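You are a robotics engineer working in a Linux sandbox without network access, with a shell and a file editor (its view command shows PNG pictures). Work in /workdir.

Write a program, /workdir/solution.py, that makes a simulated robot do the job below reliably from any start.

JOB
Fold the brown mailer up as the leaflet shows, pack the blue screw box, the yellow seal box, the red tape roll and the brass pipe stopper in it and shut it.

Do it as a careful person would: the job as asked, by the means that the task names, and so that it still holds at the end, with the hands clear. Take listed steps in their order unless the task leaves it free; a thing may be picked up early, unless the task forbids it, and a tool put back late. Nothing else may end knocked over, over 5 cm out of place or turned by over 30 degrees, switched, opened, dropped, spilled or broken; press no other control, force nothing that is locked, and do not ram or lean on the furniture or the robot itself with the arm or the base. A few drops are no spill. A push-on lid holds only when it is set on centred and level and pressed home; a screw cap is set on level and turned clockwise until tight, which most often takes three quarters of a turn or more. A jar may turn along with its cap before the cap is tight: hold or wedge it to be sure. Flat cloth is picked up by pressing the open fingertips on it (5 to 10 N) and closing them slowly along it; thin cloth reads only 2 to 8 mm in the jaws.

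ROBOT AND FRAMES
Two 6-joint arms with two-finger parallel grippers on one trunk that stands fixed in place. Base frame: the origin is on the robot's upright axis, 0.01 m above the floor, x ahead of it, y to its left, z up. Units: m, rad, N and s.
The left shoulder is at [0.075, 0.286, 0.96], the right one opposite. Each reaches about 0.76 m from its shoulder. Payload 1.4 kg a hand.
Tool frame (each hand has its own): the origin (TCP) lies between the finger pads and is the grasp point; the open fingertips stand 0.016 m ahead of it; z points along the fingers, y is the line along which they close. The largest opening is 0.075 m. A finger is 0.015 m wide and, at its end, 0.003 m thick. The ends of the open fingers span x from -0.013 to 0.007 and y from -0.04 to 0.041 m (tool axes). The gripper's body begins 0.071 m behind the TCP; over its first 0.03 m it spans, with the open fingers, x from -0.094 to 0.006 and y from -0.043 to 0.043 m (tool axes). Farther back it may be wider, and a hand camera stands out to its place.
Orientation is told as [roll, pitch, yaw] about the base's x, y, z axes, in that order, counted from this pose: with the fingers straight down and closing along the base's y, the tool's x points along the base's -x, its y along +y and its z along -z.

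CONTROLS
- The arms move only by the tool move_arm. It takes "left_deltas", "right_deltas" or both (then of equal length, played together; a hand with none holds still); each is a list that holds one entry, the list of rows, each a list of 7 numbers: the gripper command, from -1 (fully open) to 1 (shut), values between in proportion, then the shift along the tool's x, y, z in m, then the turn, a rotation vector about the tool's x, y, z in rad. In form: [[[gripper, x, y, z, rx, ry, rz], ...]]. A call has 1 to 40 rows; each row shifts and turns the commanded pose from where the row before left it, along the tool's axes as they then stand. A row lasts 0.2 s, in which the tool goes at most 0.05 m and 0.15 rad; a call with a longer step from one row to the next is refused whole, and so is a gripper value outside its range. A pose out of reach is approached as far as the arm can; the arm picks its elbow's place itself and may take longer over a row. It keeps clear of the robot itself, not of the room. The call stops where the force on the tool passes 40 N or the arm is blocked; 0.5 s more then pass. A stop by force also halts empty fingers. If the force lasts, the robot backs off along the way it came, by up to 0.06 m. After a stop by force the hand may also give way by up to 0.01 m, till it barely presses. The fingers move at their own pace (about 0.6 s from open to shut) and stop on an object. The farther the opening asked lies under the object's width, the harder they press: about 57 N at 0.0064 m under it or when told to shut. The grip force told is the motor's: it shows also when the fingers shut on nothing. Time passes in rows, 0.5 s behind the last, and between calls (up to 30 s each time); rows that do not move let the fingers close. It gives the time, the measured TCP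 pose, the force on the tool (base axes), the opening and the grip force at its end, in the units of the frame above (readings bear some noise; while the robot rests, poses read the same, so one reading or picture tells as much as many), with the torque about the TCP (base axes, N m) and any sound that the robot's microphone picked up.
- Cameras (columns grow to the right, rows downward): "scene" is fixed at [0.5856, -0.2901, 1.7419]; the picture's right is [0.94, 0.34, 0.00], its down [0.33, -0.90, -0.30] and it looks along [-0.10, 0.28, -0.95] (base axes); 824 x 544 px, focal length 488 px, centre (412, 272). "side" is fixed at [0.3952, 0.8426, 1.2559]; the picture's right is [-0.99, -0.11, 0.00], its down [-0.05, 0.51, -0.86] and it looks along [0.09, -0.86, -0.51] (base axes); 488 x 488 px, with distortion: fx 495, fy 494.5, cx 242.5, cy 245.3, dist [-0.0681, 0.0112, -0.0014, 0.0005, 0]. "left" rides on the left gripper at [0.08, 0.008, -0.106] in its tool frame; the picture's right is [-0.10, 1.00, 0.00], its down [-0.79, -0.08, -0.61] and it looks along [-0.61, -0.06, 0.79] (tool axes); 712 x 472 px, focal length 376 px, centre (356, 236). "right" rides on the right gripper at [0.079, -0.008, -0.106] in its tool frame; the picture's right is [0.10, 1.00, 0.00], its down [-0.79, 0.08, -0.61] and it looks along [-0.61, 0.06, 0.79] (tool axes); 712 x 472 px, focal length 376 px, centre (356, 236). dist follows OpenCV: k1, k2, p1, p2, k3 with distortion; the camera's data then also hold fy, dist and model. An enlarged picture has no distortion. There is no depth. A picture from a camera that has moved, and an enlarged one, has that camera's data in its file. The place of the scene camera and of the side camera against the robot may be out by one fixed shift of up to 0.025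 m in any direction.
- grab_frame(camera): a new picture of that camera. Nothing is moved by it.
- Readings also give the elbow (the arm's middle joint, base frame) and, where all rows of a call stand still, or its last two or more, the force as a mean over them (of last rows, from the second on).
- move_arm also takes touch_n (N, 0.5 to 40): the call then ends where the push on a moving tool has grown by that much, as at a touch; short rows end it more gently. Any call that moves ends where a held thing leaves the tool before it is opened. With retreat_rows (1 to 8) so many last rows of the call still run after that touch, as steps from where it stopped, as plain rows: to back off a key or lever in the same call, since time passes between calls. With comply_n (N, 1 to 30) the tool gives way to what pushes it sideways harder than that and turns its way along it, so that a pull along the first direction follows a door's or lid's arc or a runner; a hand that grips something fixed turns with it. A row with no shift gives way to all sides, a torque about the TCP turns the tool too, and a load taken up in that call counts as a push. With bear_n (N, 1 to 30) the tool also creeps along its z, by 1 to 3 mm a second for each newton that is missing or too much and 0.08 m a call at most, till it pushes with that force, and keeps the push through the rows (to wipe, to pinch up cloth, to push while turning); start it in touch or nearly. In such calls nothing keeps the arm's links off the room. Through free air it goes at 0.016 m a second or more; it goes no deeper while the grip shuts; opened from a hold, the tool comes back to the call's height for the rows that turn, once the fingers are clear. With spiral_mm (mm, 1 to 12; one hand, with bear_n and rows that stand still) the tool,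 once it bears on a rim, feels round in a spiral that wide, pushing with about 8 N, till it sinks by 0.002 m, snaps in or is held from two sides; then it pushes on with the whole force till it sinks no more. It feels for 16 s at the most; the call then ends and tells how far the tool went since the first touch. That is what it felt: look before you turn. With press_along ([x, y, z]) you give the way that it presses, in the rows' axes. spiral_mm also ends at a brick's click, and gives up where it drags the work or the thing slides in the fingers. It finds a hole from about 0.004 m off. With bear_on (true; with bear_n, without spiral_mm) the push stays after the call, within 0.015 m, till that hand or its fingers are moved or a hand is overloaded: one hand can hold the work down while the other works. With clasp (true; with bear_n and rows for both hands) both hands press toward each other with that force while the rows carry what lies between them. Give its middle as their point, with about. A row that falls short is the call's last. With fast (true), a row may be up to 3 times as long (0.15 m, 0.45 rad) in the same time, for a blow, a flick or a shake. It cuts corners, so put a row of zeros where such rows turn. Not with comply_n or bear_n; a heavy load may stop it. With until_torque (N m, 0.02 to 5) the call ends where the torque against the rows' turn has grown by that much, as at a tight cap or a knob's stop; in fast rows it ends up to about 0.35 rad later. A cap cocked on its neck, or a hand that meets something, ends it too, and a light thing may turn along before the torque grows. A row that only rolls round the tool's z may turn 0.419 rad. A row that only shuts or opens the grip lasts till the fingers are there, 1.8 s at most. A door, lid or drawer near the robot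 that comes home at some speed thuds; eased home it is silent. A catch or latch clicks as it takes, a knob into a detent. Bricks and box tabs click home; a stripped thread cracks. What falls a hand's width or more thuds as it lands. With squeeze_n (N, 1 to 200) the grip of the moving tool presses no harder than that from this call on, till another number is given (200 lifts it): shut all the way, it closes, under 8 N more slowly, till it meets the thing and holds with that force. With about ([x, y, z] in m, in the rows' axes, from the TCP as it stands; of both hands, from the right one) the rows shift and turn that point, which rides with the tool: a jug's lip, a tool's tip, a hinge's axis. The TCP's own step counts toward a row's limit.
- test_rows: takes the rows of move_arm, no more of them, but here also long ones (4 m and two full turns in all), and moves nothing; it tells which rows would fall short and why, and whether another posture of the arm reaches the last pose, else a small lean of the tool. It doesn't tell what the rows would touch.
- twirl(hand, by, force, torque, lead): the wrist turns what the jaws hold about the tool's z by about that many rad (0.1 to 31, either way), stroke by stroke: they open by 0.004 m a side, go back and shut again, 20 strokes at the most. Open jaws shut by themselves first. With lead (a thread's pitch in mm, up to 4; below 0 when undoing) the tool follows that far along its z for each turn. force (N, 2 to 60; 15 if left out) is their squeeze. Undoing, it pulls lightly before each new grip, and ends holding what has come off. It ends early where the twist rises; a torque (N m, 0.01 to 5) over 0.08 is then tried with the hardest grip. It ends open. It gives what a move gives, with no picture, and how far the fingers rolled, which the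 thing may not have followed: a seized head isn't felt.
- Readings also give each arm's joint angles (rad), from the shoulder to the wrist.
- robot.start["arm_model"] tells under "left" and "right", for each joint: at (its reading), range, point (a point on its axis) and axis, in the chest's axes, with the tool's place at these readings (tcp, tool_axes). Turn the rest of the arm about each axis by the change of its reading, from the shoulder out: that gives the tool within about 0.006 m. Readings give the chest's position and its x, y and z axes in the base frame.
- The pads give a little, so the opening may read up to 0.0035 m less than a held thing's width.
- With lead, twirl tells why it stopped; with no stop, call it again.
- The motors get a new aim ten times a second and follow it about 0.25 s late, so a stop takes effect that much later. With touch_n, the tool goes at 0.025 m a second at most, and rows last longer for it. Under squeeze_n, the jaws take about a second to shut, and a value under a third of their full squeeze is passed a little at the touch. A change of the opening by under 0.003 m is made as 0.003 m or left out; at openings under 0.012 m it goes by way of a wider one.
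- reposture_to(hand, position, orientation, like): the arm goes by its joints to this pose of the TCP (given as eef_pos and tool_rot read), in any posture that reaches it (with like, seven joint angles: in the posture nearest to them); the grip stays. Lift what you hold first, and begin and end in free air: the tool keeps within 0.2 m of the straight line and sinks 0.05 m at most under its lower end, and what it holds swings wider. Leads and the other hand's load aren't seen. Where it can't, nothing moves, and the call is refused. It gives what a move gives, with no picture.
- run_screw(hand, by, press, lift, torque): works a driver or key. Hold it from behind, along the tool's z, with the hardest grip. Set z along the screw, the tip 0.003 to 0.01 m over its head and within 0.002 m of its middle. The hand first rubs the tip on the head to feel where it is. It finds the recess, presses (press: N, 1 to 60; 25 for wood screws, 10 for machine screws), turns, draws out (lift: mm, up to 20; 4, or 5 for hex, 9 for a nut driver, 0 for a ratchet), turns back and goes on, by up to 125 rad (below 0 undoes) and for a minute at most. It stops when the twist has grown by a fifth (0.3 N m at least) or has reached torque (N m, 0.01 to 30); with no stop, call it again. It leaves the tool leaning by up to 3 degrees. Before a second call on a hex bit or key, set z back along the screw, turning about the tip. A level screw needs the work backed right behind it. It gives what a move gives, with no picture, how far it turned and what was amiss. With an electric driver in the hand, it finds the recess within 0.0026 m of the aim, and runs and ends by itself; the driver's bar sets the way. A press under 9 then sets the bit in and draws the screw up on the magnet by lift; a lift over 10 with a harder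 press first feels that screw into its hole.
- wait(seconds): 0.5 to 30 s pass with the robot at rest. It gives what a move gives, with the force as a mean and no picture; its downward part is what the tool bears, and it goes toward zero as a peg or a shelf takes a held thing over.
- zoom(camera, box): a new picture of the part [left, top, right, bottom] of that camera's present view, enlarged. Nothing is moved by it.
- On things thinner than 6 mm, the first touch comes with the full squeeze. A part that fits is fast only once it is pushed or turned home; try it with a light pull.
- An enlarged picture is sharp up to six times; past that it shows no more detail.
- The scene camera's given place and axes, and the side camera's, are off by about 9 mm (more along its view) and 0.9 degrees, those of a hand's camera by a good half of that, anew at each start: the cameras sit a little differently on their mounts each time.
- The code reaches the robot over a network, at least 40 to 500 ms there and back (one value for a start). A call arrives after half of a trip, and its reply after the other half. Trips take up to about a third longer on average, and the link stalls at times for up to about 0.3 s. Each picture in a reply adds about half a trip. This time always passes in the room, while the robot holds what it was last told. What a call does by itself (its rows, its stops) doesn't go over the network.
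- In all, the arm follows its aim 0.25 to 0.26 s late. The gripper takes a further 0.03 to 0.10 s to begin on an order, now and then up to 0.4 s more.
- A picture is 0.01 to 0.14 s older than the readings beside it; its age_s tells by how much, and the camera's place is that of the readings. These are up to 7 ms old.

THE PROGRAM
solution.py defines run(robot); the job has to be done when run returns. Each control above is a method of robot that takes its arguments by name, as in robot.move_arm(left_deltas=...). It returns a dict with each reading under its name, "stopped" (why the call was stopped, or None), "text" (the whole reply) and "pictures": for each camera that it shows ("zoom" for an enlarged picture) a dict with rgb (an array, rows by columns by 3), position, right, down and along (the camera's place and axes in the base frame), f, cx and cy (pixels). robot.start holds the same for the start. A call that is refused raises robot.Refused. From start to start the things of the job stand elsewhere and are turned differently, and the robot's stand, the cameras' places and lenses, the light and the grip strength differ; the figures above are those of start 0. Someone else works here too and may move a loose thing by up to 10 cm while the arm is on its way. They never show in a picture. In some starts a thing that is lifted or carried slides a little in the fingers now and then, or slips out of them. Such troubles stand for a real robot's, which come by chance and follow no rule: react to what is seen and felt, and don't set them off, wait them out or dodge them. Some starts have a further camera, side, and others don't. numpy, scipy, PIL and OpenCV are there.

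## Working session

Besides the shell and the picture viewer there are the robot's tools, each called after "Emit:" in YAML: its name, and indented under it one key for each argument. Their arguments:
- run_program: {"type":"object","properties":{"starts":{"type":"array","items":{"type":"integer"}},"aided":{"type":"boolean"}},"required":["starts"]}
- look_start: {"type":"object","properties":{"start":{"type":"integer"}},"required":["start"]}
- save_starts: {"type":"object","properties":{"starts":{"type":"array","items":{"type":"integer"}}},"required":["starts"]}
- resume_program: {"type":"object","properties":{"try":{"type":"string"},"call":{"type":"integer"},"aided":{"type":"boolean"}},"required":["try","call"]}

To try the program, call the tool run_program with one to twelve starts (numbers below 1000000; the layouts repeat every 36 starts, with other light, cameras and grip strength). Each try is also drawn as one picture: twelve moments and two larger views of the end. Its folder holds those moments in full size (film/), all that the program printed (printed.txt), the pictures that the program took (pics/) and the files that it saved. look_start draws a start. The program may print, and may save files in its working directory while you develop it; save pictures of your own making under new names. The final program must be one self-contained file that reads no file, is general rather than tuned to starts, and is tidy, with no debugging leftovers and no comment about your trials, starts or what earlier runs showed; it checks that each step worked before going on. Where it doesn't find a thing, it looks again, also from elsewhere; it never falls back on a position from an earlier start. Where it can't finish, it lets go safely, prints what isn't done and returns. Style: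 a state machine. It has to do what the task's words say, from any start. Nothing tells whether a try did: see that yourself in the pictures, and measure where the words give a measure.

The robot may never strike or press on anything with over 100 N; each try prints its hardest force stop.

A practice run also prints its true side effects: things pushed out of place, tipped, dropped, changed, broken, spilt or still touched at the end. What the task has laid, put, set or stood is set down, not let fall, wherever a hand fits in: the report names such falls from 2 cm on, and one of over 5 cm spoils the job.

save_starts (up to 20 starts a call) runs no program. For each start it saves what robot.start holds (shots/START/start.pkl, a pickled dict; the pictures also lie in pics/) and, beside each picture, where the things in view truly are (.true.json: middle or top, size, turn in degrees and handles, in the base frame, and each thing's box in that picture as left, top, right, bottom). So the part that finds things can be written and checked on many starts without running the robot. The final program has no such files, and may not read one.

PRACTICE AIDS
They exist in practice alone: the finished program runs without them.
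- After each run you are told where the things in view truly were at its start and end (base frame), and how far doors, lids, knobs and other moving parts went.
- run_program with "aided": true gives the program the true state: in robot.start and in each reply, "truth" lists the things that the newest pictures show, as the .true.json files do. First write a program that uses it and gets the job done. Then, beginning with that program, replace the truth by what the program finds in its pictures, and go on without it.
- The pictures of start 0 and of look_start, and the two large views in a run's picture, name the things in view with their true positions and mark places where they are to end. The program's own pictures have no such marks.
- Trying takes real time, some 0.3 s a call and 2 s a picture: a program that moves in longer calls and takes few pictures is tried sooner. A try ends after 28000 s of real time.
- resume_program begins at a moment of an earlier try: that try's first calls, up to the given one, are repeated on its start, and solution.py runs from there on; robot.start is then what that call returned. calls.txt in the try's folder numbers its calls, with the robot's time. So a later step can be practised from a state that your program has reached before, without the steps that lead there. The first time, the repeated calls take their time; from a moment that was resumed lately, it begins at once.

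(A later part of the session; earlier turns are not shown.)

```bash
cd /workdir && cat src/40_vision.py
```

```text
# ---------------------------------------------------------------- pictures

BROWN = .34     # log(red / blue) of the card beyond that of grey things


def camera_pose(picture):
    return axes(np.array(picture['position']) * 1000, picture['right'], picture['along'])


def disc(size):
    return cv2.getStructuringElement(cv2.MORPH_ELLIPSE, (size, size))


class View:
    """A picture with its camera and its colour features; tints counts the colours in that camera's earlier ones."""

    def __init__(self, picture, pose, tints=0):
        self.pose, self.rgb = pose, np.asarray(picture['rgb'])
        self.focal = np.array([picture['f'], picture.get('fy') or picture['f']])
        self.centre = np.array([picture['cx'], picture['cy']])
        self.size = np.array(self.rgb.shape[1::-1])
        if picture.get('dist') is not None:
            lens = np.r_[np.c_[np.diag(self.focal), self.centre - .5], [Z]]
            self.rgb = cv2.undistort(self.rgb, lens, np.array(picture['dist'], float))
        red, green, blue = np.moveaxis(cv2.GaussianBlur(self.rgb.astype(np.float32), (0, 0), .7) + 3, -1, 0)
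        self.light = np.log((red + green + blue) / 3)
        warm, fresh = np.log(red / blue), np.log(green / np.sqrt(red * blue))
        self.fresh = fresh - np.median(fresh[abs(fresh) < .15])
        self.tints = tints + np.histogram(warm[(green > 60) & (red < 250) & (abs(self.fresh) < .1)], 100, (-.2, .8))[0]
        counts = ndimage.gaussian_filter1d(self.tints * 1., 2) + 1
        grey = -.195 + .01 * np.argmax(np.sqrt(counts[:50]) + np.sqrt(counts[34:84]))
        self.warm = warm - np.float32(grey)
        likely = (abs(self.fresh) < .1) & (self.warm < 2 * BROWN)
        self.card = np.clip(self.warm / BROWN, 0, 1) * likely
        self.brown = red - np.float32(np.exp(grey)) * blue
        self.seen = np.ones(red.shape, np.float32)

    def project(self, points, pose=None):
        local = apply(inv(self.pose if pose is None else pose), points)
        depth = local[..., 2]
        return self.centre + self.focal * local[..., :2] / np.maximum(depth, 1)[..., None], depth

    def rays(self, pixels):
        flat = (np.asarray(pixels, float) - self.centre) / self.focal
        return np.concatenate([flat, np.ones(flat.shape[:-1] + (1,))], -1) @ self.pose[:3, :3].T

    def on_plane(self, pixels, height):
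        rays = self.rays(pixels)
        return self.pose[:3, 3] + rays * ((height - self.pose[2, 3]) / np.minimum(rays[..., 2:], -1e-3))

    @staticmethod
    def sample(image, pixels):
        pixels = np.clip(pixels - .5, -9, 9999).astype(np.float32)
        return cv2.remap(image, pixels.reshape(len(pixels), -1, 2), None, cv2.INTER_LINEAR).reshape(pixels.shape[:-1])

    def coloured(self, hues):
        hue = (np.arctan2(self.fresh, self.warm) / DEG - hues[0]) % 360
        mask = ((hue < hues[1] - hues[0]) & (np.hypot(self.fresh, self.warm - .15) > .5)).astype(np.uint8)
        return cv2.morphologyEx(cv2.morphologyEx(mask, cv2.MORPH_OPEN, disc(3)), cv2.MORPH_CLOSE, disc(5))

    def hide_balls(self, centres, radii):
        for pixel, depth, radius in zip(*self.project(centres), radii):
            if depth > radius + 20:
                cv2.circle(self.seen, pixel.astype(int).tolist(), int(self.focal[0] * (radius + 14) / depth), 0, -1)

    def hide_hand(self, tool, width):
        blade = [(7, -1, 17), (-6, -1, 17), (7, 4, 17), (-6, 4, 17),
                 (7, -1, -66), (-80, -1, -66), (7, 26, -66), (-80, 26, -66)]
        body = list(product((9, -99), (-max(44, width / 2 + 26), max(44, width / 2 + 26)), (-63, -110)))
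        for corners in [(np.array(blade) + [0, width / 2, 0]) * [1, k, 1] for k in (1, -1)] + [body]:
            hull = cv2.convexHull(self.project(apply(tool, corners))[0].astype(np.int32))
            cv2.fillPoly(self.seen, [hull], 0)
            cv2.polylines(self.seen, [hull], True, 0, 9)


def find_apex(view, near):
    """The pixel of the fingertip that points up the picture near this one."""
    left, top = int(near[0]) - 36, int(near[1]) - 36
    patch = cv2.GaussianBlur(view.rgb[top:top + 84, left:left + 72, 0].astype(np.float32), (0, 0), .6)
    patch = cv2.resize(patch, None, fx=4, fy=4, interpolation=cv2.INTER_CUBIC)
    dark, bright = np.percentile(patch[-40:], 10), np.median(patch[:120])
    limit = dark + .4 * (bright - dark)
    for _ in range(3):
        labels, _ = ndimage.label(cv2.morphologyEx((patch < limit).astype(np.uint8), cv2.MORPH_OPEN,
                                                   cv2.getStructuringElement(cv2.MORPH_ELLIPSE, (13, 13))))
        counts = np.bincount(labels[-1], minlength=2)[1:]
        rows, columns = np.nonzero(labels == counts.argmax() + 1)
        if not counts.any() or rows.min() < 8:
            return None
        end = rows.min()
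        crown = columns[rows < end + 14]
        middle = int(crown.mean())
        dark = np.median(patch[rows, columns][rows < end + 50])
        bright = np.median(patch[max(0, end - 24):end - 6, max(0, middle - 24):middle + 24])
        limit = (dark + bright) / 2
    if bright < 1.5 * dark or np.ptp(crown) > 44:
        return None
    return np.array([left + (crown.mean() + .5) / 4, top + np.sort(rows)[12] / 4])


def find_camera_place(view, mount):
    """Where on the tool the hand's camera sits, by the tips of the open fingers."""
    tips = np.array([(6, -OPEN / 2 - 1.5, 15.5), (6, OPEN / 2 + 1.5, 15.5)])
    pixels = [find_apex(view, near) for near in view.project(tips, mount)[0]]
    if any(pixel is None for pixel in pixels):
        return None
    rays = view.rays(pixels) @ view.pose[:3, :3] @ mount[:3, :3].T
    lengths = np.linalg.lstsq(np.c_[-rays[0], rays[1]], tips[1] - tips[0], rcond=None)[0]
    return (tips - rays * lengths[:, None]).mean(0)


class Rims:
    """The rims of the mailer that a view should show: outlines, and cut edges in front of card."""

    def __init__(self, view, place, angles, only=None):
        frames, eye = place @ panel_frames(angles), view.pose[:3, 3]
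        index = np.flatnonzero(np.isin(EDGE_PANEL, only)) if only else np.arange(len(EDGE_PANEL))
        own = frames[EDGE_PANEL[index]]
        middle, face = carried(own, EDGE_POINT[index]), own[:, :3, 2]
        out = carried(own, EDGE_OUT[index]) - own[:, :3, 3]
        raised = middle[:, 2] > place[2, 3] + 6
        bare = EDGE_CUT[index] & raised & (dot(out, unit(eye - middle)) > .3)
        lift = np.sign(dot(face, eye - middle)) * CARD / 2 * ~bare
        points = middle + face * lift[:, None]
        pixel, depth = view.project(points)
        normal = unit((view.project(points + cross(face, out))[0] - pixel)[:, ::-1] * [-1, 1])
        normal *= np.sign(dot(normal, view.project(points + out)[0] - pixel))[:, None]
        shown = (depth > 30) & (view.sample(view.seen, pixel) > .9) & (first_hit(frames, eye, points) > 1 - 5 / depth)
        beside = normal * np.clip(2 * view.focal[0] / np.maximum(depth, 1), 2, 5)[:, None]
        outer, inner = (np.isfinite(first_hit(frames, eye, eye + view.rays(pixel + k * beside))) for k in (1, -2))
        outline = inner & ~outer
        keep = shown & (outline | bare)
        self.panel, self.flat = EDGE_PANEL[index][keep], (EDGE_POINT[index] + lift[:, None] * Z)[keep]
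        self.pixel, self.normal, self.outline, self.depth = pixel[keep], normal[keep], outline[keep], depth[keep]

    def search(self, view, reach):
        """For each rim point how many pixels outward the picture shows it, and how clearly."""
        blur = max(1., reach / 10)
        steps = np.arange(-reach - 3 * blur - 4, reach + 3 * blur + 4.1, .5)
        line = self.pixel[:, None] + self.normal[:, None] * steps[:, None]
        beside = 1.5 * self.normal[:, None, ::-1] * [-1, 1]

        def profile(image, sigma, order=0):
            values = sum(view.sample(image, line + k * beside) for k in (-1, 0, 1)) / 3
            return ndimage.gaussian_filter1d(values, 2 * sigma, 1, order) * (5 * sigma) ** order
        step = np.clip(-profile(view.card, blur + 1, 1), 0, 1)
        sharp = -profile(view.brown, blur, 1) / np.maximum(profile(view.brown, blur).max(1, keepdims=True), 8)
        groove = profile(view.light, max(blur, 2), 2) * profile(view.card, 5) * .8
        score = np.where(self.outline[:, None], np.minimum(3 * step, 1) * sharp, groove)
        score *= (profile(view.seen, blur + 1) > .97) * (abs(steps) <= reach)
        rows, best = np.arange(len(score)), (score * (1 - .4 * (steps / reach) ** 2)).argmax(1)
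        before, peak, after = (score[rows, best + k] for k in (-1, 0, 1))
        fine = np.clip(.25 * (before - after) / np.minimum(before - 2 * peak + after, -1e-6), -.5, .5)
        return steps[best] + fine, peak * (before > 0) * (after > 0)


def find_mailer(view, place, angles, reach, turns):
    """The mailer's rough place on the table, up to reach away and turned by one of the turns."""
    cell, half = 3, 120
    span = np.arange(-half - reach // cell, half + reach // cell + 1) * cell
    ground = apply(place, np.stack([*np.meshgrid(span, span), np.zeros((len(span),) * 2)], -1))
    pixels, depth = view.project(ground)
    shown = (np.clip(4 * view.sample(view.card, pixels) - 2, -1, 1) * view.sample(view.seen, pixels) * (depth > 30))
    inner = ground[reach // cell:, reach // cell:][:2 * half + 1, :2 * half + 1]
    shape = np.isfinite(first_hit(place @ panel_frames(angles), view.pose[:3, 3], inner.reshape(-1, 3)))
    shape = shape.reshape(inner.shape[:2]).astype(np.float32)
    found = []
    for angle in turns:
        turned = cv2.warpAffine(shape, cv2.getRotationMatrix2D((half, half), -float(angle), 1), shape.shape)
        scores = cv2.matchTemplate(shown.astype(np.float32), turned, cv2.TM_CCORR)
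        away = span[half:len(span) - half]
        scores -= .5 * np.hypot(*np.meshgrid(away, away)) + abs(angle)
        row, column = np.unravel_index(scores.argmax(), scores.shape)
        found.append((scores.max(), away[column], away[row], 0, angle))
    return place @ level(*max(found)[1:])


def find_angle(view, place, angles, name, choices):
    """Of the choices, the fold angle at which the picture shows most of the rims that move with it."""
    scores = []
    for angle in choices:
        rims = Rims(view, place, {**angles, name: angle}, family(name))
        scores.append((np.minimum(rims.search(view, 5)[1], .6) - .15).sum() if len(rims.panel) else 0)
    return choices[np.argmax(scores)], max(scores)


@dataclass
class Fit:
    place: np.ndarray
    angles: dict
    matched: np.ndarray     # rim points of each panel that the picture shows where they should be
    share: float            # of all rim points that it should show


def fit_mailer(view, place, angles, doubt, free=(), reaches=(14, 8, 4, 3, 3)):
    """Moves the mailer's place, within about doubt, and the free angles onto the picture's edges."""
    def state(v):
        return place @ from_vector(v), {**angles, **{n: angles.get(n, 0) + d for n, d in zip(loose, v[6:])}}
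    loose = {**{name: 1.5 for name, angle in angles.items() if abs(angle) > 5}, **dict.fromkeys(free, 10)}
    spread = np.r_[doubt, list(loose.values())]
    v = np.zeros(len(spread))
    for reach in reaches:
        rims = Rims(view, *state(v))
        if len(rims.panel) < 10:
            return Fit(place, angles, np.zeros(len(NAMES)), 0)
        offset, clarity = rims.search(view, reach)
        target = rims.pixel + rims.normal * offset[:, None]
        weight = (clarity > .25) * np.where(rims.outline, 1, .5)

        def misses(v):
            moved, folds = state(v)
            points = carried((moved @ panel_frames(folds))[rims.panel], rims.flat)
            return np.r_[dot(view.project(points)[0] - target, rims.normal) * weight, 2 * v / spread]

        def loss(squares):
            out = np.array([np.log1p(squares), 1 / (1 + squares), 0 * squares])
            out[0, -len(v):], out[1, -len(v):] = squares[-len(v):], 1
            return out
        v = least_squares(misses, v, loss=loss, f_scale=reach / 5, max_nfev=8).x
    good = (weight > 0) & (abs(misses(v)[:-len(v)]) < 2)
    return Fit(*state(v), np.bincount(rims.panel[good], minlength=len(NAMES)), good.mean())


def fit_thing(view, kind, stance, start, rim):
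    """Moves a thing that rests in this stance from start onto the rim of a patch; gives how well it fits, and it."""
    size = abs(stance[:3, :3]) @ kind.size
    points, normals = (apply(stance, part) for part in kind.skin())
    points[:, 2] += size[2] / 2
    scale = view.project(start[:3, 3])[1] / view.focal[0]

    def shown(frame):
        facing = dot(normals, unit(apply(inv(frame), view.pose[:3, 3]) - points))
        return view.project(apply(frame, points[facing >= min(.12, np.quantile(facing, .8))]))[0]

    def gaps(v):
        return (outside(fence(shown(start @ level(*v[:2], 0, v[2]))), rim) + .5) * scale
    v, slack = np.zeros(3), 1 + scale + size.max() / 80
    for soft in (size.max() / 5, 2 * slack):      # what hides a part of the thing only draws the patch's rim inward
        v = least_squares(lambda v: np.maximum(gap := gaps(v), soft * np.tanh(gap / soft)), v, max_nfev=10).x
    frame = start @ level(*v[:2], 0, v[2])
    areas = [cv2.contourArea(cv2.convexHull(np.float32(pixels))) for pixels in (rim, shown(frame))]
    return (np.exp(-(gaps(v) / slack) ** 2 / 2).mean() * min(areas) / max(areas),
            Lying(frame, size, kind.rounding * round(abs(stance[2, 2])), kind.hollow))


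def find_patches(view, kind, floor):
    """Rim and foot of each patch that has about a kind's colour and size; floor tells the height under a point."""
    contours = cv2.findContours(view.coloured(kind.hues), cv2.RETR_EXTERNAL, cv2.CHAIN_APPROX_NONE)[0]
    patches, parted = [], combinations(sorted(contours, key=cv2.contourArea)[-5:], 2)       # as by a label
    for contour in [*contours, *(np.r_[a, b] for a, b in parted if cdist(a[:, 0], b[:, 0]).min() < len(b) / 6)]:
        corners = cv2.convexHull(contour)[:, 0]
        ring = np.r_[corners, corners[:1]] + .5
        lengths = np.r_[0, np.cumsum(norm(np.diff(ring, axis=0)))]
        rim = np.stack([np.interp(np.linspace(0, lengths[-1], 60), lengths, part) for part in ring.T], -1)
        height = floor(view.on_plane(rim.mean(0), floor(0 * Z) + kind.size[2] / 2))
        middle = view.on_plane(rim.mean(0), height + kind.size[2] / 2)
        share = cv2.contourArea(corners) * (view.project(middle)[1] / view.focal[0]) ** 2 / np.prod(kind.size[:2])
        if .15 < share < 2.5 and norm(middle[:2]) < 1100:
            patches.append((abs(np.log(share)), rim, np.r_[middle[:2], height]))
    return [patch[1:] for patch in sorted(patches, key=lambda patch: patch[0])[:4]]


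def find_thing(view, kind, floor):
    """The thing of this kind that fits one of the patches best, or None."""
    patches = find_patches(view, kind, floor)
    for stances, need in (([np.eye(4)], .62), ([turn(0, np.pi), turn(0, np.pi / 2), turn(1, np.pi / 2)], .8)):
        score, lying = max((fit_thing(view, kind, stance, level(*foot, yaw), rim)
                            for (rim, foot), stance, yaw in product(patches, stances, range(0, 360, 45))),
                           key=lambda fit: fit[0], default=(0, None))
        view.score = score
        if score > need:
            return lying
    return None


def find_leaflet(view, place):
    """Points on the table around the largest printed area with brown drawings that is not the blank, or None."""
    pixels = np.stack(np.meshgrid(*map(np.arange, view.size)), -1) + .5
    ground = view.on_plane(pixels, place[2, 3])
    known = (panel_at(apply(inv(place), ground)) >= 0) | (view.fresh > .2) | (view.seen < .5)
    ink = (cv2.morphologyEx(view.light, cv2.MORPH_BLACKHAT, disc(7)) > .12) > cv2.dilate(np.uint8(known), disc(25))
    printed = cv2.morphologyEx(cv2.morphologyEx(np.uint8(ink), cv2.MORPH_CLOSE, disc(35)), cv2.MORPH_OPEN, disc(21))
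    drawn = ((view.card > .6) & (view.light > np.median(view.light) - .8)
             & (cv2.morphologyEx(view.light, cv2.MORPH_BLACKHAT, np.ones((41, 41))) > .3))
    labels = ndimage.label(printed)[0]
    counts = np.bincount(labels[drawn], minlength=2)[1:]
    return ground[labels == counts.argmax() + 1] if counts.max() > 400 else None
```

```bash
cd /workdir && cat src/50_cell.py
```

```text
# ---------------------------------------------------------------- moving and looking

PARKED = np.array([-65, -38, 130, 78, 90, 80]) * DEG       # folded up over the trunk
LEAFLET = 290       # height of the leaflet, which leans back on its stand


def other(side):
    return SIDES[side == 'left']


class Cell:
    """The robot at the table, and what it knows about the mailer."""

    def __init__(self, robot):
        self.robot = robot
        self.arms = {side: Arm(side, robot.start) for side in SIDES}
        self.place = level(380, 0, 750, 0)      # the middle of the arms' reach: where the search begins
        self.height = self.place[2, 3]
        self.angles = {}
        self.things, self.packed = {}, {}       # the loose things by name: on the table, and in the mailer's frame
        self.handled = None                     # the one that a hand is meant to touch
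        self.leaflet = self.table = None        # fences round the leaflet and round what is known to be table
        self.lean = np.zeros(3)                 # of the leaflet
        self.scene_error = np.eye(4)
        self.tints = dict.fromkeys(robot.start['pictures'], 0)
        self.shots = []
        self.heard = ''

    def call(self, name, **arguments):
        reply = getattr(self.robot, name)(**arguments)
        for side, arm in self.arms.items():
            if side + '_eef_pos' in reply:
                arm.note(reply)
        return reply

    def send(self, orders, pace, spin, squeeze):
        """Plays lists of (pose, opening), one for each hand, with at most pace and spin to a row."""
        marks = {side: [(self.arms[side].order, None)] for side in orders}
        for k in range(max(map(len, orders.values()))):
            goals = {side: path[min(k, len(path) - 1)] for side, path in orders.items()}
            ways = [to_vector(inv(marks[side][-1][0]) @ goals[side][0]) for side in orders]
            count = int(max(max(norm(way[:3]) / pace, norm(way[3:]) / spin) for way in ways) - 1e-6) + 1
            for side, (pose, opening) in goals.items():
                marks[side] += [(between(marks[side][-1][0], pose, (i + 1) / count), opening) for i in range(count)]
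        rows = {side + '_deltas': [[[float(np.clip(1 - 2 * opening / OPEN, -1, 1)),
                                     *(to_vector(inv(last) @ pose) * np.repeat([.001, DEG], 3)).tolist()]
                                    for (last, _), (pose, opening) in zip(path, path[1:41])]]
                for side, path in marks.items()}
        reply = self.call('move_arm', **rows, squeeze_n=squeeze)
        self.heard += str(reply.get('heard', ''))
        trouble = reply['stopped'] or 'out of reach' in reply['text'] and 'a pose was out of reach'
        eased = re.search(r'row (\d+).*left the tool', trouble or '')     # card that gives way feels like a loss
        done = int(eased[1]) if eased else 40
        rest = {side: path[done + 1:] or path[-1:] for side, path in marks.items()}
        for side, arm in self.arms.items():
            if side in marks:
                arm.order, arm.opening = marks[side][:done + 1][-1]
                arm.squeeze = squeeze
            if reply['stopped'] or trouble and side in marks:
                rest.setdefault(side, [(arm.order, arm.opening)])
                arm.order = arm.read
        if trouble and not eased:
            raise Setback(trouble)
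        if eased or max(map(len, marks.values())) > done + 1:
            self.send(rest, pace, spin, squeeze)

    def move(self, paths, pace=12, spin=6, squeeze=200):
        """Takes each hand named in paths through its steps."""
        orders = {}
        for side, steps in paths.items():
            arm = self.arms[side]
            true, q = arm.aim(steps)
            if arm.leeway(q).min() < -.12 or self.room(side, (true, q), steps[0].width, None) < -10:
                raise Setback(f'the {side} arm cannot make this move')
            poses = arm.tool(np.clip(q, arm.low + .005, arm.high - .005))
            orders[side] = [(pose, step.width) for pose, step in zip(poses, steps)]
        self.send(orders, pace, spin, squeeze)

    def sweep(self, side, steps=None):
        """Centres and radii of balls that cover an arm along these steps, or as it stands: truly, and as it reads."""
        arm = self.arms[side]
        q = np.array(arm.aim(steps)) if steps else arm.joints(np.array([[arm.pose()] * 2, [arm.read, arm.order]]))
        centres, radii = arm.balls(q, max(step.width for step in steps) if steps else arm.width)
        return centres.reshape(2, -1, 3), np.tile(radii, q.shape[1])

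    def room(self, side, q, width, beside):
        """The least distance of the arm, at its true and its read angles, from the trunk, itself and the balls beside it."""
        centres, radii = self.arms[side].balls(np.array(q), width)
        nearest = np.min([box_distance(centres, *box) for box in TRUNK], 0)
        if beside:
            apart = [(cdist(own.reshape(-1, 3), others) - beside[1]).min(1) for own, others in zip(centres, beside[0])]
            nearest = np.minimum(nearest, np.reshape(apart, nearest.shape) - 4)
        upper_arm = norm(centres[0, ..., -5:, :] - centres[0][..., [CAMERA], :]).min() - radii[-1] - radii[CAMERA]
        return min((nearest - radii).min(), upper_arm)

    def clutter(self, points):
        """How far the points are from the loose things and from the leaflet."""
        far = [thing.distance(points) for name, thing in self.things.items() if name != self.handled]
        if self.leaflet is not None:
            high = points[..., 2:] - self.height
            far.append(np.maximum(outside(self.leaflet, points - high * self.lean) - 12, high[..., 0] - LEAFLET))
        return np.min(far, 0, initial=1000)

    def clearance(self, side, q, step, first=0):
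        """The least distance of the arm's balls from other things and, from the first on, from table and mailer."""
        centres, radii = self.arms[side].balls(q, step.width)
        frames = (self.place if step.place is None else step.place) @ panel_frames({**self.angles, **step.angles})
        nearest = np.minimum(card_distance(frames, centres), centres[..., 2] - self.place[2, 3])
        return min((nearest - radii)[..., first:].min(), (self.clutter(centres) - radii).min())

    def ease(self, side, steps, beside=None, first=BLADES):
        """How comfortably a hand can make these steps, its first balls touching the work; below 0 it cannot."""
        arm, width = self.arms[side], max(step.width for step in steps)
        leeway = arm.leeway(arm.joints(np.array([step.pose for step in steps])) - arm.offset).min()
        if leeway < -.05:
            return leeway - 1
        true, ordered = arm.aim(steps)
        ease = min(leeway, arm.leeway(ordered).min(), self.room(side, (true, ordered), width, beside) / 150)
        return ease if ease < 0 else min(ease, *(self.clearance(side, *part, first) / 20 for part in zip(true, steps)))

    def find_way(self, side, step, margin):
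        """The shortest way, as joint angles, on which a hand gets to a step with this margin all round, or None."""
        arm, beside = self.arms[side], self.sweep(other(side))
        ends = np.array([arm.joints(arm.order), arm.aim([step])[1][0]])
        hand = Step(step.pose, max(arm.width, step.width))

        def free(q):
            true = q + arm.offset
            return np.array([self.room(side, (true, q), hand.width, beside), self.clearance(side, true, hand),
                             arm.leeway(q).min() * 500, 500 - abs(arm.tool(q)[..., 1, 3]).max()])

        def raised(q, height, lean):
            pose = arm.tool(q)
            inward = unit((arm.shoulder - pose[:3, 3]) * [1, 1, 0]) * lean
            return np.clip(arm.joints(shift(*(inward + Z) * height) @ pose), arm.low + .05, arm.high - .05)

        def leg(a, b):
            return np.linspace(marks[a], marks[b], int(abs(marks[b] - marks[a]).max() / .07) + 2)[1:]
        need, chance = np.minimum(margin, np.minimum(*map(free, ends)) - [2, 2, 2, 30]), np.random.default_rng(margin)
        marks = [raised(*how) for how in product([*ends, ends.mean(0)], (50, 110, 180), (.2, 1))]
        marks += [q + chance.normal(0, spread, 6) for q, spread in product(marks, (.15, .3, .45, .6))]
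        marks = np.array([*ends, *(q for q in marks if all(free(q) >= need))])
        apart = cdist(marks, marks, w=(4, 4, 3, 1, 1, .3))
        queue, reached = [(apart[0, k] + apart[k, 1], apart[0, k], [0, k]) for k in range(1, len(marks))], {0}
        heapify(queue)
        while queue:
            _, far, route = heappop(queue)
            if route[-1] not in reached and all(free(leg(*route[-2:])) >= need):
                if route[-1] == 1:
                    return np.concatenate(list(map(leg, route, route[1:])))
                reached.add(route[-1])
                for k, more in enumerate(apart[route[-1]]):
                    heappush(queue, (far + more + apart[k, 1], far + more, route + [k]))
        return None

    def travel(self, side, step, squeeze=200):
        """Takes a hand through free air to a step."""
        arm = self.arms[side]
        for margin in (15, 5):
            if (path := self.find_way(side, step, margin)) is not None:
                self.send({side: [(pose, step.width) for pose in arm.tool(path)]}, 48, 8.4, squeeze)
                if norm(to_vector(inv(arm.order) @ arm.read) / np.repeat([8, 3], 3)) > 1 + arm.load:
                    arm.order = arm.read
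                return
        raise Setback(f'the {side} arm finds no free way')

    def park(self, *sides):
        for arm in map(self.arms.get, sides):
            if abs(arm.joints(arm.read) - PARKED).max() > .15:
                self.travel(arm.side, Step(arm.tool(PARKED + arm.offset), OPEN))

    def dwell(self, seconds=7):
        """Holds still while a bent crease takes its set."""
        self.call('wait', seconds=seconds)

    def view(self, camera, box=None):
        """A new picture, with the parts that the robot hides marked."""
        reply = (self.call('grab_frame', camera=camera) if box is None else
                 self.call('zoom', camera=camera, box=[int(edge) for edge in box]))
        picture = reply['pictures'][camera if box is None else 'zoom']
        if camera in SIDES:
            arm = self.arms[camera]
            view = View(picture, arm.pose(False) @ arm.mount, self.tints[camera])
            view.hide_hand(arm.pose(False), arm.width)
        else:
            error = self.scene_error if camera == 'scene' else np.eye(4)
            view = View(picture, error @ camera_pose(picture), self.tints[camera])
            corners = view.project(np.array(list(product(*zip(*TRUNK[0])))))[0]
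            cv2.fillPoly(view.seen, [cv2.convexHull(corners[1::2].astype(np.int32))], 0)
        self.tints[camera] = view.tints
        for side, arm in self.arms.items():
            if side != camera:
                view.hide_balls(*arm.balls(arm.joints(arm.pose(False)), arm.width))
        return view

    def overhead(self, point, radius):
        """An enlarged picture from the scene camera of what lies within radius of a point."""
        picture = self.robot.start['pictures']['scene']
        size = np.array(picture['rgb'].shape[1::-1])
        x, y, depth = apply(inv(self.scene_error @ camera_pose(picture)), point)
        half = size / size[1] * min(radius * picture['f'] / depth, size[1] / 2 - 1)
        middle = np.clip([picture['cx'], picture['cy']] + picture['f'] * np.array([x, y]) / depth, half, size - half)
        return self.view('scene', [*middle - half, *middle + half])

    def match(self, view, free=None, doubt=(10, 10, 1, .15, .15, 4)):
        """The best fit of the mailer to a view; free names panels and the angles that they may have."""
        flat, fits = level(*self.place[:2, 3], self.height, heading(self.place)), []
        for reach, turns in ((0, [0]), (45, range(-12, 13, 2)), (150, range(-40, 41, 2))):
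            place, angles = find_mailer(view, flat, self.angles, reach, turns) if reach else flat, dict(self.angles)
            if free:
                place = fit_mailer(view, place, angles, doubt, (), (14, 8, 4)).place
                for name, choices in free.items():
                    angles[name] = find_angle(view, place, angles, name, choices)[0]
            fits.append(fit_mailer(view, place, angles, doubt, list(free or ()), (14, 8, 4, 3, 3)[bool(free):]))
            if fits[-1].share > .75:
                break
        return max(fits, key=lambda fit: fit.share * fit.matched.sum() ** .5)

    def hover(self, side, point, lowest):
        """Takes a hand to where its camera looks down on a point; tells whether there is such a place."""
        shoulder = self.arms[side].shoulder
        away = (point - shoulder) * [1, 1, 0]
        for height, farthest in product((lowest, lowest + 50), (470, 420, 370)):
            x, y, _ = shoulder + unit(away) * np.clip(norm(away) - .8 * height + 35, 250, farthest)
            step = Step(level(x, y, self.height + height, heading(axes(X, away, Z))) @ turn(1, np.pi), OPEN)
            if self.ease(side, [step], first=0) > .05:
                self.travel(side, step)
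                return True
        return False

    def views(self, point, radius):
        """Pictures of what lies about a point: by the scene camera, then by each hand from above."""
        self.park(*SIDES)
        yield self.overhead(point, radius)
        for side in SIDES:
            if self.hover(side, point, 200):
                view = self.view(side)
                self.park(side)
                yield view

    def recognise(self, view, free=None):
        """Brings the mailer's place, and the free angles, up to date; tells whether the view shows the mailer."""
        fit = self.match(view, free)
        if fit.share < .5 or fit.matched.sum() < 40:
            return False
        self.place = fit.place
        self.angles.update({name: fit.angles[name] for name in free or () if fit.matched[family(name)].sum() > 5})
        return True

    def locate(self, free=None):
        """Finds the mailer again, with both hands out of the way."""
        if not any(self.recognise(view, free) for view in self.views(apply(self.place, (0, 50, 30)), 260)):
            raise Setback('the mailer is not to be seen')

    def inside(self, point):
        return box_distance(apply(inv(self.place), point)[:2], (-88, -56), (88, 56)) < 0

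    def floor(self, name):
        """What tells how high the surface is on which this thing lies at a point."""
        def height(point):
            on_tray = name != TRAY and TRAY in self.things and self.things[TRAY].beside(point) < 0
            return self.height - CARD / 2 + (4 if on_tray else CARD * self.inside(point))
        return height

    def search(self, name):
        """Finds a loose thing: where it was, where any camera shows its colour, or from elsewhere."""
        def views():
            if name in self.things:
                yield self.overhead(last, radius)
            for camera in sorted(set(self.robot.start['pictures']) - set(SIDES)):
                for _, foot in find_patches(self.view(camera), kind, floor):
                    yield from islice(self.views(foot, radius), 1 if camera == 'scene' else 3)
            yield from self.views(last, 2 * radius)
        kind, floor, radius = KINDS[name], self.floor(name), 100 + KINDS[name].size[1] / 3
        last = self.things[name].frame[:3, 3] if name in self.things else self.place[:3, 3]
        self.park(*SIDES)
        for view in views():
            if found := find_thing(view, kind, floor):
                self.things[name] = found
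                return True
        return False

    def gauge(self, side, pose):
        """Takes one picture of the flat blank for the calibration of the arms."""
        arm = self.arms[side]
        self.travel(side, Step(pose, OPEN))
        view = self.view(side)
        flat = level(*self.place[:3, 3], heading(self.place))
        fits = [fit_mailer(view, find_mailer(view, shift(z=rise) @ flat, {}, 75, range(-12, 13, 2)), {},
                           (20, 20, 20, 4, 4, 4), (), (30, 20, 14, 8, 4, 3, 3))
                for rise in ((0,) if any(shot[0] == side for shot in self.shots) else (-25, 0, 25))]
        fit = max(fits, key=lambda fit: fit.share)
        if fit.share > .7 and fit.matched.sum() > 80:
            self.shots.append((side, arm.joints(arm.read), inv(fit.place) @ view.pose,
                               find_camera_place(view, arm.drawn_mount)))
            self.calibrate()

    def calibrate(self):
        """Fits the joints' offsets, the cameras' mounts and the blank's place to the pictures taken."""
        for side, arm in self.arms.items():
            places = [shot[3] for shot in self.shots if shot[0] == side and shot[3] is not None]
            if places:
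                arm.drawn_mount[:3, 3] = np.median(places, 0)
        rough, tips = level(*self.place[:3, 3], heading(self.place)), shift(6, 0, 15.5)

        def misses(v):
            self.place, out = rough @ level(*v[30:]), [v[:30] / np.tile(np.repeat([3, .3, .4], [6, 6, 3]), 2)]
            for arm, part in zip(self.arms.values(), v[:30].reshape(2, 15)):
                arm.offset, arm.flex = part[:6] * DEG, FLEX * (1 + part[6:12])
                arm.mount = tips @ from_vector([0, 0, 0, *part[12:]]) @ inv(tips) @ arm.drawn_mount
                shots = [shot for shot in self.shots if shot[0] == arm.side]
                if shots:
                    q = np.array([shot[1] for shot in shots])
                    seen = self.place @ np.array([shot[2] for shot in shots]) @ inv(arm.mount)
                    out += [to_vector(d) / np.repeat([1, .3], 3) for d in inv(arm.tool(q + arm.sag(q))) @ seen]
            return np.concatenate(out)
        misses(least_squares(misses, np.zeros(34), loss='soft_l1', f_scale=2, max_nfev=12).x)
```

```bash
cd /workdir && cat src/60_hands.py
```

```text
# ---------------------------------------------------------------- choosing hands and places

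FACE = CARD / 2 + .1    # of the card above its middle
HOVER = 60
OVERHANG = 50           # how far a corner of the base may stand out beyond what is known to be table
TIGHT, EASY = .06, .13  # of a hand's ease
DRAGGED = np.array([(195, 0, 0), (130, 0, 0), (55, 0, 0), (55, -90, 0), (40, 90, 0), (60, 175, 0)])     # spots on the blank
GAUGING = [(-40, 0, 130, 0, -10, 0), (0, 0, 70, 60, -10, 0), (0, 0, 60, -60, -10, 0), (0, 0, 70, 0, -35, 0),
           (-30, 0, 70, 0, -10, 35), (-30, 0, 70, 0, -10, -35), (-100, 60, 60, 0, 0, 0), (-100, -60, 60, 0, 0, 0)]


@dataclass
class Jaws:
    """A hand that works across a crease: it closes in the x-z plane of a frame on the mailer."""
    cell: Cell
    side: str
    local: np.ndarray
    flip: int       # the camera is on this side along the crease
    pitch: float    # the fingers point this far along the crease
    trim: np.ndarray = field(default_factory=lambda: np.zeros(3))
    ease: float = 0
    partners: list = ()     # the other hand's bearings for what it does meanwhile

    @property
    def frame(self):
        return self.cell.place @ self.local @ shift(*self.trim)

    @property
    def arm(self):
        return self.cell.arms[self.side]

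    def __call__(self, tilt, width, finger, x, z, force=(0, 0), grip=None, y=0):
        """The step with the tip of the inner (-1) or outer (1) finger, or their middle (0), at x and z.

        With no tilt the fingers point along -z; a positive tilt turns them toward x.
        """
        down = np.array([sin(tilt), 0, -cos(tilt)])
        pose = axes(np.array([x, y, z]) - 5 * abs(sin(self.pitch)) * down,
                    self.flip * (Y * cos(self.pitch) - down * sin(self.pitch)),
                    down * cos(self.pitch) + Y * sin(self.pitch))
        at = self.arm.tip + Y * self.flip * finger * width / 2
        return Step(self.frame @ pose @ shift(*-at), width if grip is None else grip,
                    self.frame[:3, :3] @ [force[0], 0, force[1]], at)

    def on_flap(self, angle, radius, push=0, grip=0, y=0):
        """The step with the fingers on both faces of the flap, this far from its crease."""
        return self(angle - 90, CARD, 0, radius * cos(angle), radius * sin(angle), (0, -push), grip, y)

    def sweeping(self, name, angle, share=1., out=0, grip=None, radius=38, lean=0):
        """The step with one fingertip pushing the flap's back and the other one closing in behind its parent."""
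        push = share * moment(name, angle, self.cell.angles.get(name, 0)) / radius
        force = push * np.array([-np.interp(angle, (120, 160), (1, 0)) * sin(angle), max(0, cos(angle))])
        z = radius * sin(angle) + FACE - 4 * max(0, cos(angle)) + 3 * force[1]      # the parent gives way
        return self(-90 - lean, max(6, z + np.interp(angle, (80, 100, 120), (20, 10, 1.5))) / cos(lean), -1,
                    radius * cos(angle) + FACE + out, z, force, grip).folding({name: max(0, angle)})

    def palming(self, width, point, push):
        """The step with the edge of the palm pressing down, and a little inward, on a point."""
        step = self(0, width, 0, 0, 0, (-push / 5, -push))
        return replace(step.moved(shift(*apply(self.frame, point) - apply(step.pose, PALM))), at=PALM)

    def palm(self):
        return apply(inv(self.frame) @ self.arm.pose(), PALM)

    def move(self, steps, **options):
        self.cell.move({self.side: steps}, **options)

    def tip(self, finger=0):
        return apply(inv(self.frame) @ self.arm.pose(), self.arm.tip + Y * self.flip * finger * self.arm.width / 2)

    def tilt(self):
        x, _, z = (inv(self.frame) @ self.arm.pose())[:3, 1] * self.flip
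        return np.arctan2(z, x) / DEG

    def force(self):
        return -self.arm.force @ self.frame[:3, :3]

    def expect(self, thickness=CARD, slack=4):
        """Makes sure that the fingers hold something of this thickness."""
        if not max(.9, thickness - slack) < self.arm.width < thickness + slack:
            raise Setback(f'the {self.side} hand does not hold what it should')

    def land(self, tilt, width, finger, x, z=FACE):
        """Sets the fingertips down on the work and corrects its height by what they find."""
        self.move([self(tilt, width, finger, x, z + 6)])
        for _ in range(3):
            goal = self(tilt, width, finger, x, z - 1, (0, -7))
            self.move([self(tilt, width, finger, x, z), goal], pace=4)
            above = self.tip()[2] - apply(inv(self.frame) @ goal.pose, self.arm.tip)[2]
            self.trim[2] += np.clip(above - 1, -6, 6)
            if self.force()[2] < -5:
                return
        raise Setback('the fingertips find nothing to stand on')


def first_leg(start, goal, gap):
    """Where a thing is first drawn to on a way to its goal that leaves it a gap, or None if there is no such way."""
    need = min(0, gap(start)) - 8
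    for x, y in ((0, 0), (-30, 0), (0, 30), (0, -30), (-45, 35)):
        middle = shift(x, y) @ between(start, goal, .5)
        if all(gap(between(middle, end, part)) >= need for part, end in product((0, .25, .5, .75), (start, goal))):
            return middle if x or y else goal
    return None


def free_places(start, wish, gap, count, spacing=.25, turns=(0,), fits=lambda place: True):
    """So many places about the wished one, the nearest first, to which a thing can be drawn with its gap above 0."""
    offsets = np.array(list(product(range(-260, 201, 10), range(-320, 321, 16), turns)))
    need, given = min(0, gap(start)) - 1, [np.full(3, np.inf)]
    for x, y, yaw in offsets[np.argsort(norm(offsets * (1, 1, 4)), kind='stable')]:
        place, away = shift(x, y) @ wish @ turn(2, yaw * DEG), np.array([x, y, 4 * yaw])
        if (norm(given - away).min() > 9 + spacing * norm(away) and fits(place) and gap(place) >= need
                and first_leg(start, place, gap) is not None):
            given.append(away)
            yield place
            if len(given) > count:
                return


def grips(name):
    """Where along its crease a flap can be taken: the front wall has a notch in its middle."""
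    return [crease(name, along=along) for along in ((-30, 30, -55, 55) if name == 'front wall' else (0,))]


class Hands(Cell):
    """Chooses the hands for a piece of work, and brings the mailer to where they reach it."""

    station = None      # x, y and heading about which the present work is best reached

    def options(self, frames, steps, sides=SIDES, pitches=range(-40, 41, 10), flips=(1, -1), beside=None, first=BLADES):
        """The hands and their bearings, beginning with those that make the steps most comfortably."""
        rated = []
        for side, local, flip, pitch in product(sides, frames, flips, pitches):
            jaws = Jaws(self, side, local, flip, pitch)
            jaws.ease = self.ease(side, steps(jaws), beside, first)
            rated.append(jaws)
        return sorted(rated, key=lambda jaws: abs(jaws.pitch - np.mean(pitches)) / 600 * (jaws.ease > EASY)
                      - min(jaws.ease, .2) - jaws.ease / 100 - (jaws.ease > EASY))

    def within_reach(self, plan):
        """The hand that plan chooses; before that, the mailer is moved if the hand would be cramped."""
        jaws = plan()
        for _ in range(2):
            if jaws.ease >= TIGHT or not self.bring(lambda: plan().ease, max(0, jaws.ease) + .02, jaws.ease < 0):
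                break
            jaws = plan()
        if jaws.ease < 0:
            raise Setback('the hands do not reach the work')
        return jaws

    def choose(self, frames, steps, partner=None, **choices):
        """The best hand for these steps; partner gives, for a hand and its steps, the other one's bearings beside it."""
        def plan():
            options = self.options(frames, steps, **choices)
            options = [jaws for rank, jaws in enumerate(options)
                       if sum(better.side == jaws.side for better in options[:rank]) < 3]
            for jaws in options:
                if partner and jaws.ease >= 0:
                    jaws.partners = partner(jaws.side, steps(jaws))
                    jaws.ease = min(hand.ease for hand in [jaws, *jaws.partners])
                if jaws.ease > EASY:
                    return jaws
            return max(options, key=lambda jaws: jaws.ease)
        jaws = self.within_reach(plan)
        self.park(other(jaws.side))
        return jaws

    def pressing(self, jaws):
        return [jaws(0, 60, 0, 0, 85), jaws(0, 60, 0, 0, FACE, (0, -22))]

    def presser(self, side, steps):
        """The best bearing of a hand to press the blank to the table while the one on this side makes its steps."""
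        far = -np.sign(apply(inv(self.place), steps[-1].pose[:3, 3])[0])
        spots = [level(far * x, 5, 0, yaw) for x, yaw in product((45, 90, 125), range(0, 180, 45))]
        return self.options(spots, self.pressing, [other(side)], range(-40, 41, 20), beside=self.sweep(side, steps))[:1]

    def press(self, jaws):
        self.travel(jaws.side, self.pressing(jaws)[0])
        jaws.land(0, 60, 0, 0)
        jaws.move(self.pressing(jaws)[1:])

    def take(self, jaws, steps, thickness=CARD, squeeze=200):
        """Goes to the first of the steps, makes the others, and sees that the fingers then hold a wall."""
        self.travel(jaws.side, steps[0])
        jaws.move(steps[1:], squeeze=squeeze)
        jaws.expect(thickness)

    def withdraw(self, side):
        """Eases a hand that presses on something, and lifts it off."""
        arm = self.arms[side]
        pose = arm.pose()
        inward = unit((arm.shoulder - pose[:3, 3]) * [1, 1, 0])
        ways = [[Step(shift(*way * far) @ pose, arm.width) for far in (2, 40, 80)]
                for way in (Z, -pose[:3, 2], Z + .4 * inward, Z + .4 * X)]
        self.move({side: max(ways, key=lambda steps: min(.05, self.ease(side, steps[1:], self.sweep(other(side)))))},
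                  pace=20)

    def release(self, side, width):
        """Eases a hand that holds something, opens it and lifts it off."""
        arm = self.arms[side]
        self.move({side: [Step(arm.pose(), opening) for opening in [arm.opening] * 3 + [width] * 2]})
        self.withdraw(side)

    def along(self, step, name, angles):
        """The step moved along with a panel as the folds go on to these angles."""
        angles = {**step.angles, **angles}
        before, after = (self.place @ panel_frames({**self.angles, **folds})[NAMES.index(name)]
                         for folds in (step.angles, angles))
        return step.moved(after @ inv(before)).folding(angles)

    def survey(self, count):
        """Finds the flat blank, and calibrates the arms and the cameras on so many pictures of it by each hand."""
        def from_above():
            self.park(*SIDES)
            self.place = find_mailer(self.view('scene'), self.place, {}, 300, range(-180, 180, 5))
            fit = self.match(self.overhead(apply(self.place, (0, 60, 0)), 280), doubt=(30, 30, 30, 1, 1, 10))
            if fit.share < .6:
                raise Setback('the blank is not to be seen')
            return fit.place

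        def taken(side):
            return sum(shot[0] == side for shot in self.shots)
        self.shots = []
        seen = from_above()
        self.place = level(*seen[:3, 3], heading(seen))
        for side, arm in self.arms.items():
            for x, y, z, yaw, pitch, roll in GAUGING:
                away = (self.place[:3, 3] - arm.shoulder) * [1, 1, 0]
                pose = (level(*self.place[:3, 3], heading(axes(X, away, Z)))
                        @ turn(1, pitch * DEG, (x + np.clip(norm(away), 320, 455) - norm(away), y, z))
                        @ turn(0, roll * DEG) @ turn(2, yaw * DEG) @ turn(1, np.pi))
                if taken(side) < count and self.ease(side, [Step(pose, OPEN)]) > .1:
                    self.gauge(side, pose)
            self.park(side)
        place, self.height = self.place, self.place[2, 3]
        moved = norm(to_vector(inv(seen) @ from_above())[[0, 1, 5]])
        self.p('survey', [taken(side) for side in SIDES], fm(moved), fm(to_vector(place)[[0,1,2,5]],0), *[fm(np.std([to_vector(inv(a.tool(s[1]+a.sag(s[1])))@place@s[2]@inv(a.mount)) for s in self.shots if s[0]==a.side]+[np.zeros(6)],0)[:3],1)+' |' for a in self.arms.values()])
        if moved > 4 or min(map(taken, SIDES)) < count * .6:
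            raise Setback('the blank was moved, or the hands saw too little of it')
        self.place, self.scene_error = place, place @ inv(seen) @ self.scene_error

    def map_table(self):
        """Finds the tray and the leaflet; the table is known to be there between them and the blank."""
        self.search(TRAY)
        points = [apply(self.place, EDGE_POINT), *(thing.outline() for thing in self.things.values())]
        leaflet = find_leaflet(self.view('scene'), self.place)
        if leaflet is not None:
            self.leaflet, self.lean = fence(leaflet), unit(leaflet.mean(0) - self.place[:3, 3]) / 2
            points.append(leaflet)
        self.table = fence(np.concatenate(points))

    def feel_tips(self, side):
        """Learns by touching the base how far the fingertips stand out."""
        jaws = self.choose([level(0, 0, 0, yaw) for yaw in (0, 90)], lambda jaws: [jaws(0, 30, 0, 0, z) for z in (0, 60)],
                           sides=[side], pitches=range(-30, 31, 15))
        self.travel(side, jaws(0, 30, 0, 0, 40))
        jaws.land(0, 30, 0, 0)
        jaws.arm.tip, jaws.trim = jaws.arm.tip + jaws.trim, np.zeros(3)
        jaws.move([jaws(0, 30, 0, 0, z) for z in (5, HOVER)], pace=20)

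    def rims(self):
        """Points all over the mailer as it is folded now, in its own frame."""
        return carried(panel_frames(self.angles)[EDGE_PANEL[::4]], EDGE_POINT[::4])

    def bring(self, rate=lambda: 1, least=0, keen=True):
        """Moves the mailer to the free place nearest to its station that rates well; tells whether there is one."""
        def gap(place):
            points = apply(place, rims)
            return min(self.clutter(points).min() - 17, box_distance(points - 20 * Z, *TRUNK[0]).min() - 15,
                       OVERHANG - outside(self.table, points[EDGE_PANEL[::4] == 0]).max())

        def rated(place):
            """The mailer will end up a little beside its goal, and that has to do as well."""
            rating = np.inf
            for x, y in ((0, 0), (6, 6), (-6, -6), (6, -6), (-6, 6)):
                self.place = shift(x, y) @ place
                rating = min(rating, rate() + TIGHT * bool(x)) if rating > best[0] else rating
            return rating, place
        rims, start, best = self.rims(), self.place, (least, None)
        wish = level(*self.station[:2], self.height, self.station[2])
        for spacing, count in ((.2, 80), (.05, 400 * keen)):
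            for place in free_places(start, wish, gap, count, spacing, range(-42, 43, 6)) if best[0] < TIGHT else ():
                best = max(best, rated(place), key=lambda pair: pair[0])
                if best[0] > EASY:
                    break
        self.place, goal = start, best[1]
        self.p('bring', fm(to_vector(start)[[0,1,5]],0), '->', goal is not None and fm(to_vector(goal)[[0,1,5]],0), fm(best[0],2))
        for _ in range(5):
            if goal is None or norm(to_vector(inv(goal) @ self.place)[[0, 1, 5]] / (9, 9, 3)) < 1:
                break
            leg = first_leg(self.place, goal, gap)
            (self.tow if self.angles.get('front wall', 0) > 70 else self.slide)(goal if leg is None else leg)
            self.locate()
        return goal is not None

    def haul(self, paths, squeeze=200):
        """Takes hands through their steps, and on by as much as friction has held the soft arms back."""
        ends = {side: apply(path[-1].pose, TIP) for side, path in paths.items()}
        for _ in range(3):
            self.move(paths, pace=10, squeeze=squeeze)
            lags = {side: (end - apply(self.arms[side].pose(), TIP)) * [1, 1, 0] for side, end in ends.items()}
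            paths = {side: [path[-1].moved(shift(*lags[side]))] for side, path in paths.items()}
            self.p(' lag', *[fm(l[:2],0) for l in lags.values()])
            if max(map(norm, lags.values())) < 3 or min(self.ease(*path) for path in paths.items()) < .01:
                break

    def slide(self, goal):
        """Drags the blank over the table with a fingertip of each hand, as far toward the goal as they reach."""
        def dragging(jaws):
            first = jaws(0, 10, 0, 0, FACE)
            places = [between(self.place, goal, part) for part in np.linspace(0, 1, 5)]
            track = [apply(place, jaws.local[:3, 3]) for place in places]
            return [first.back(70, 10)] + [
                replace(first.moved(shift(*point - track[0])), force=5 * unit(point - last) - 14 * Z, place=place)
                for last, point, place in zip(track[:1] + track, track, places)]
        frames = panel_frames(self.angles)
        spots = [spot for spot in np.r_[DRAGGED, DRAGGED * [-1, 1, 1]]
                 if frames[panel_at(spot)][2, 2] > .999 and outside(self.table, apply(goal, spot)) < OVERHANG / 2]
        for share in (1, .6, .6, .6):
            goal = between(self.place, goal, share)
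            able = [[jaws for spot in spots
                     for jaws in self.options([axes(spot, cross(apply(inv(self.place), arm.shoulder) - spot, Z), Z)],
                                              dragging, [side], range(-45, 16, 15), [1])[:1] if jaws.ease > TIGHT]
                    for side, arm in self.arms.items()]
            pairs = [(min(norm(left.local[:2, 3] - right.local[:2, 3]) / 1000, left.ease,
                          self.ease('right', dragging(right), self.sweep('left', dragging(left)))), left, right)
                     for left, right in product(*able)]
            ease, *hands = max(pairs, key=lambda pair: pair[0], default=[0])
            if ease > .1:
                break
        else:
            raise Setback('the hands cannot drag the blank')
        self.p('slide', share, fm(ease,2), *[(jaws.local[:2, 3], jaws.pitch) for jaws in hands])
        self.park('right')
        for jaws in hands:
            self.travel(jaws.side, dragging(jaws)[0])
            jaws.land(0, 10, 0, 0)
        self.haul({jaws.side: dragging(jaws)[1:] for jaws in hands})
        self.place = goal
        for side in SIDES:
            self.withdraw(side)

    def towing(self, frames, start, goal, grip, mailer):
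        """The best hand, and its steps, to draw a thing from start to goal by a wall: angle, height and opening."""
        def steps(jaws):
            over, beside, held = (jaws.on_flap(angle, radius + more, 0, width)
                                  for more, width in ((55, opening), (0, opening), (0, 0)))
            return [replace(step.moved(place @ inv(start)), place=place if mailer else None) for step, place in
                    zip([over, beside, *[held] * 6, beside, over], [start, start, *places, goal, goal])]
        angle, radius, opening = grip
        places = [between(start, goal, part) for part in np.linspace(0, 1, 6)]
        jaws = self.options(frames, steps)[0]
        return jaws, steps(jaws)

    def draw(self, jaws, path, squeeze=200):
        self.park(other(jaws.side))
        self.take(jaws, path[:2] + path[2:3] * 4, squeeze=squeeze)
        self.haul({jaws.side: path[3:-2]}, squeeze)
        jaws.move([Step(jaws.arm.pose(), path[-1].width)] * 2 + path[-1:], squeeze=squeeze)

    def tow(self, goal):
        """Draws the mailer by its standing front wall, as far toward the goal as one hand reaches."""
        for share in (1, .6, .6):
            goal = between(self.place, goal, share)
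            jaws, path = self.towing(grips('front wall'), self.place, goal, (self.angles['front wall'], 40, 44), True)
            if jaws.ease > .02:
                self.p('tow', share, jaws.side, jaws.pitch, fm(jaws.ease,2))
                self.draw(jaws, path)
                self.place = goal
                return
        raise Setback('no hand can draw the mailer')
```

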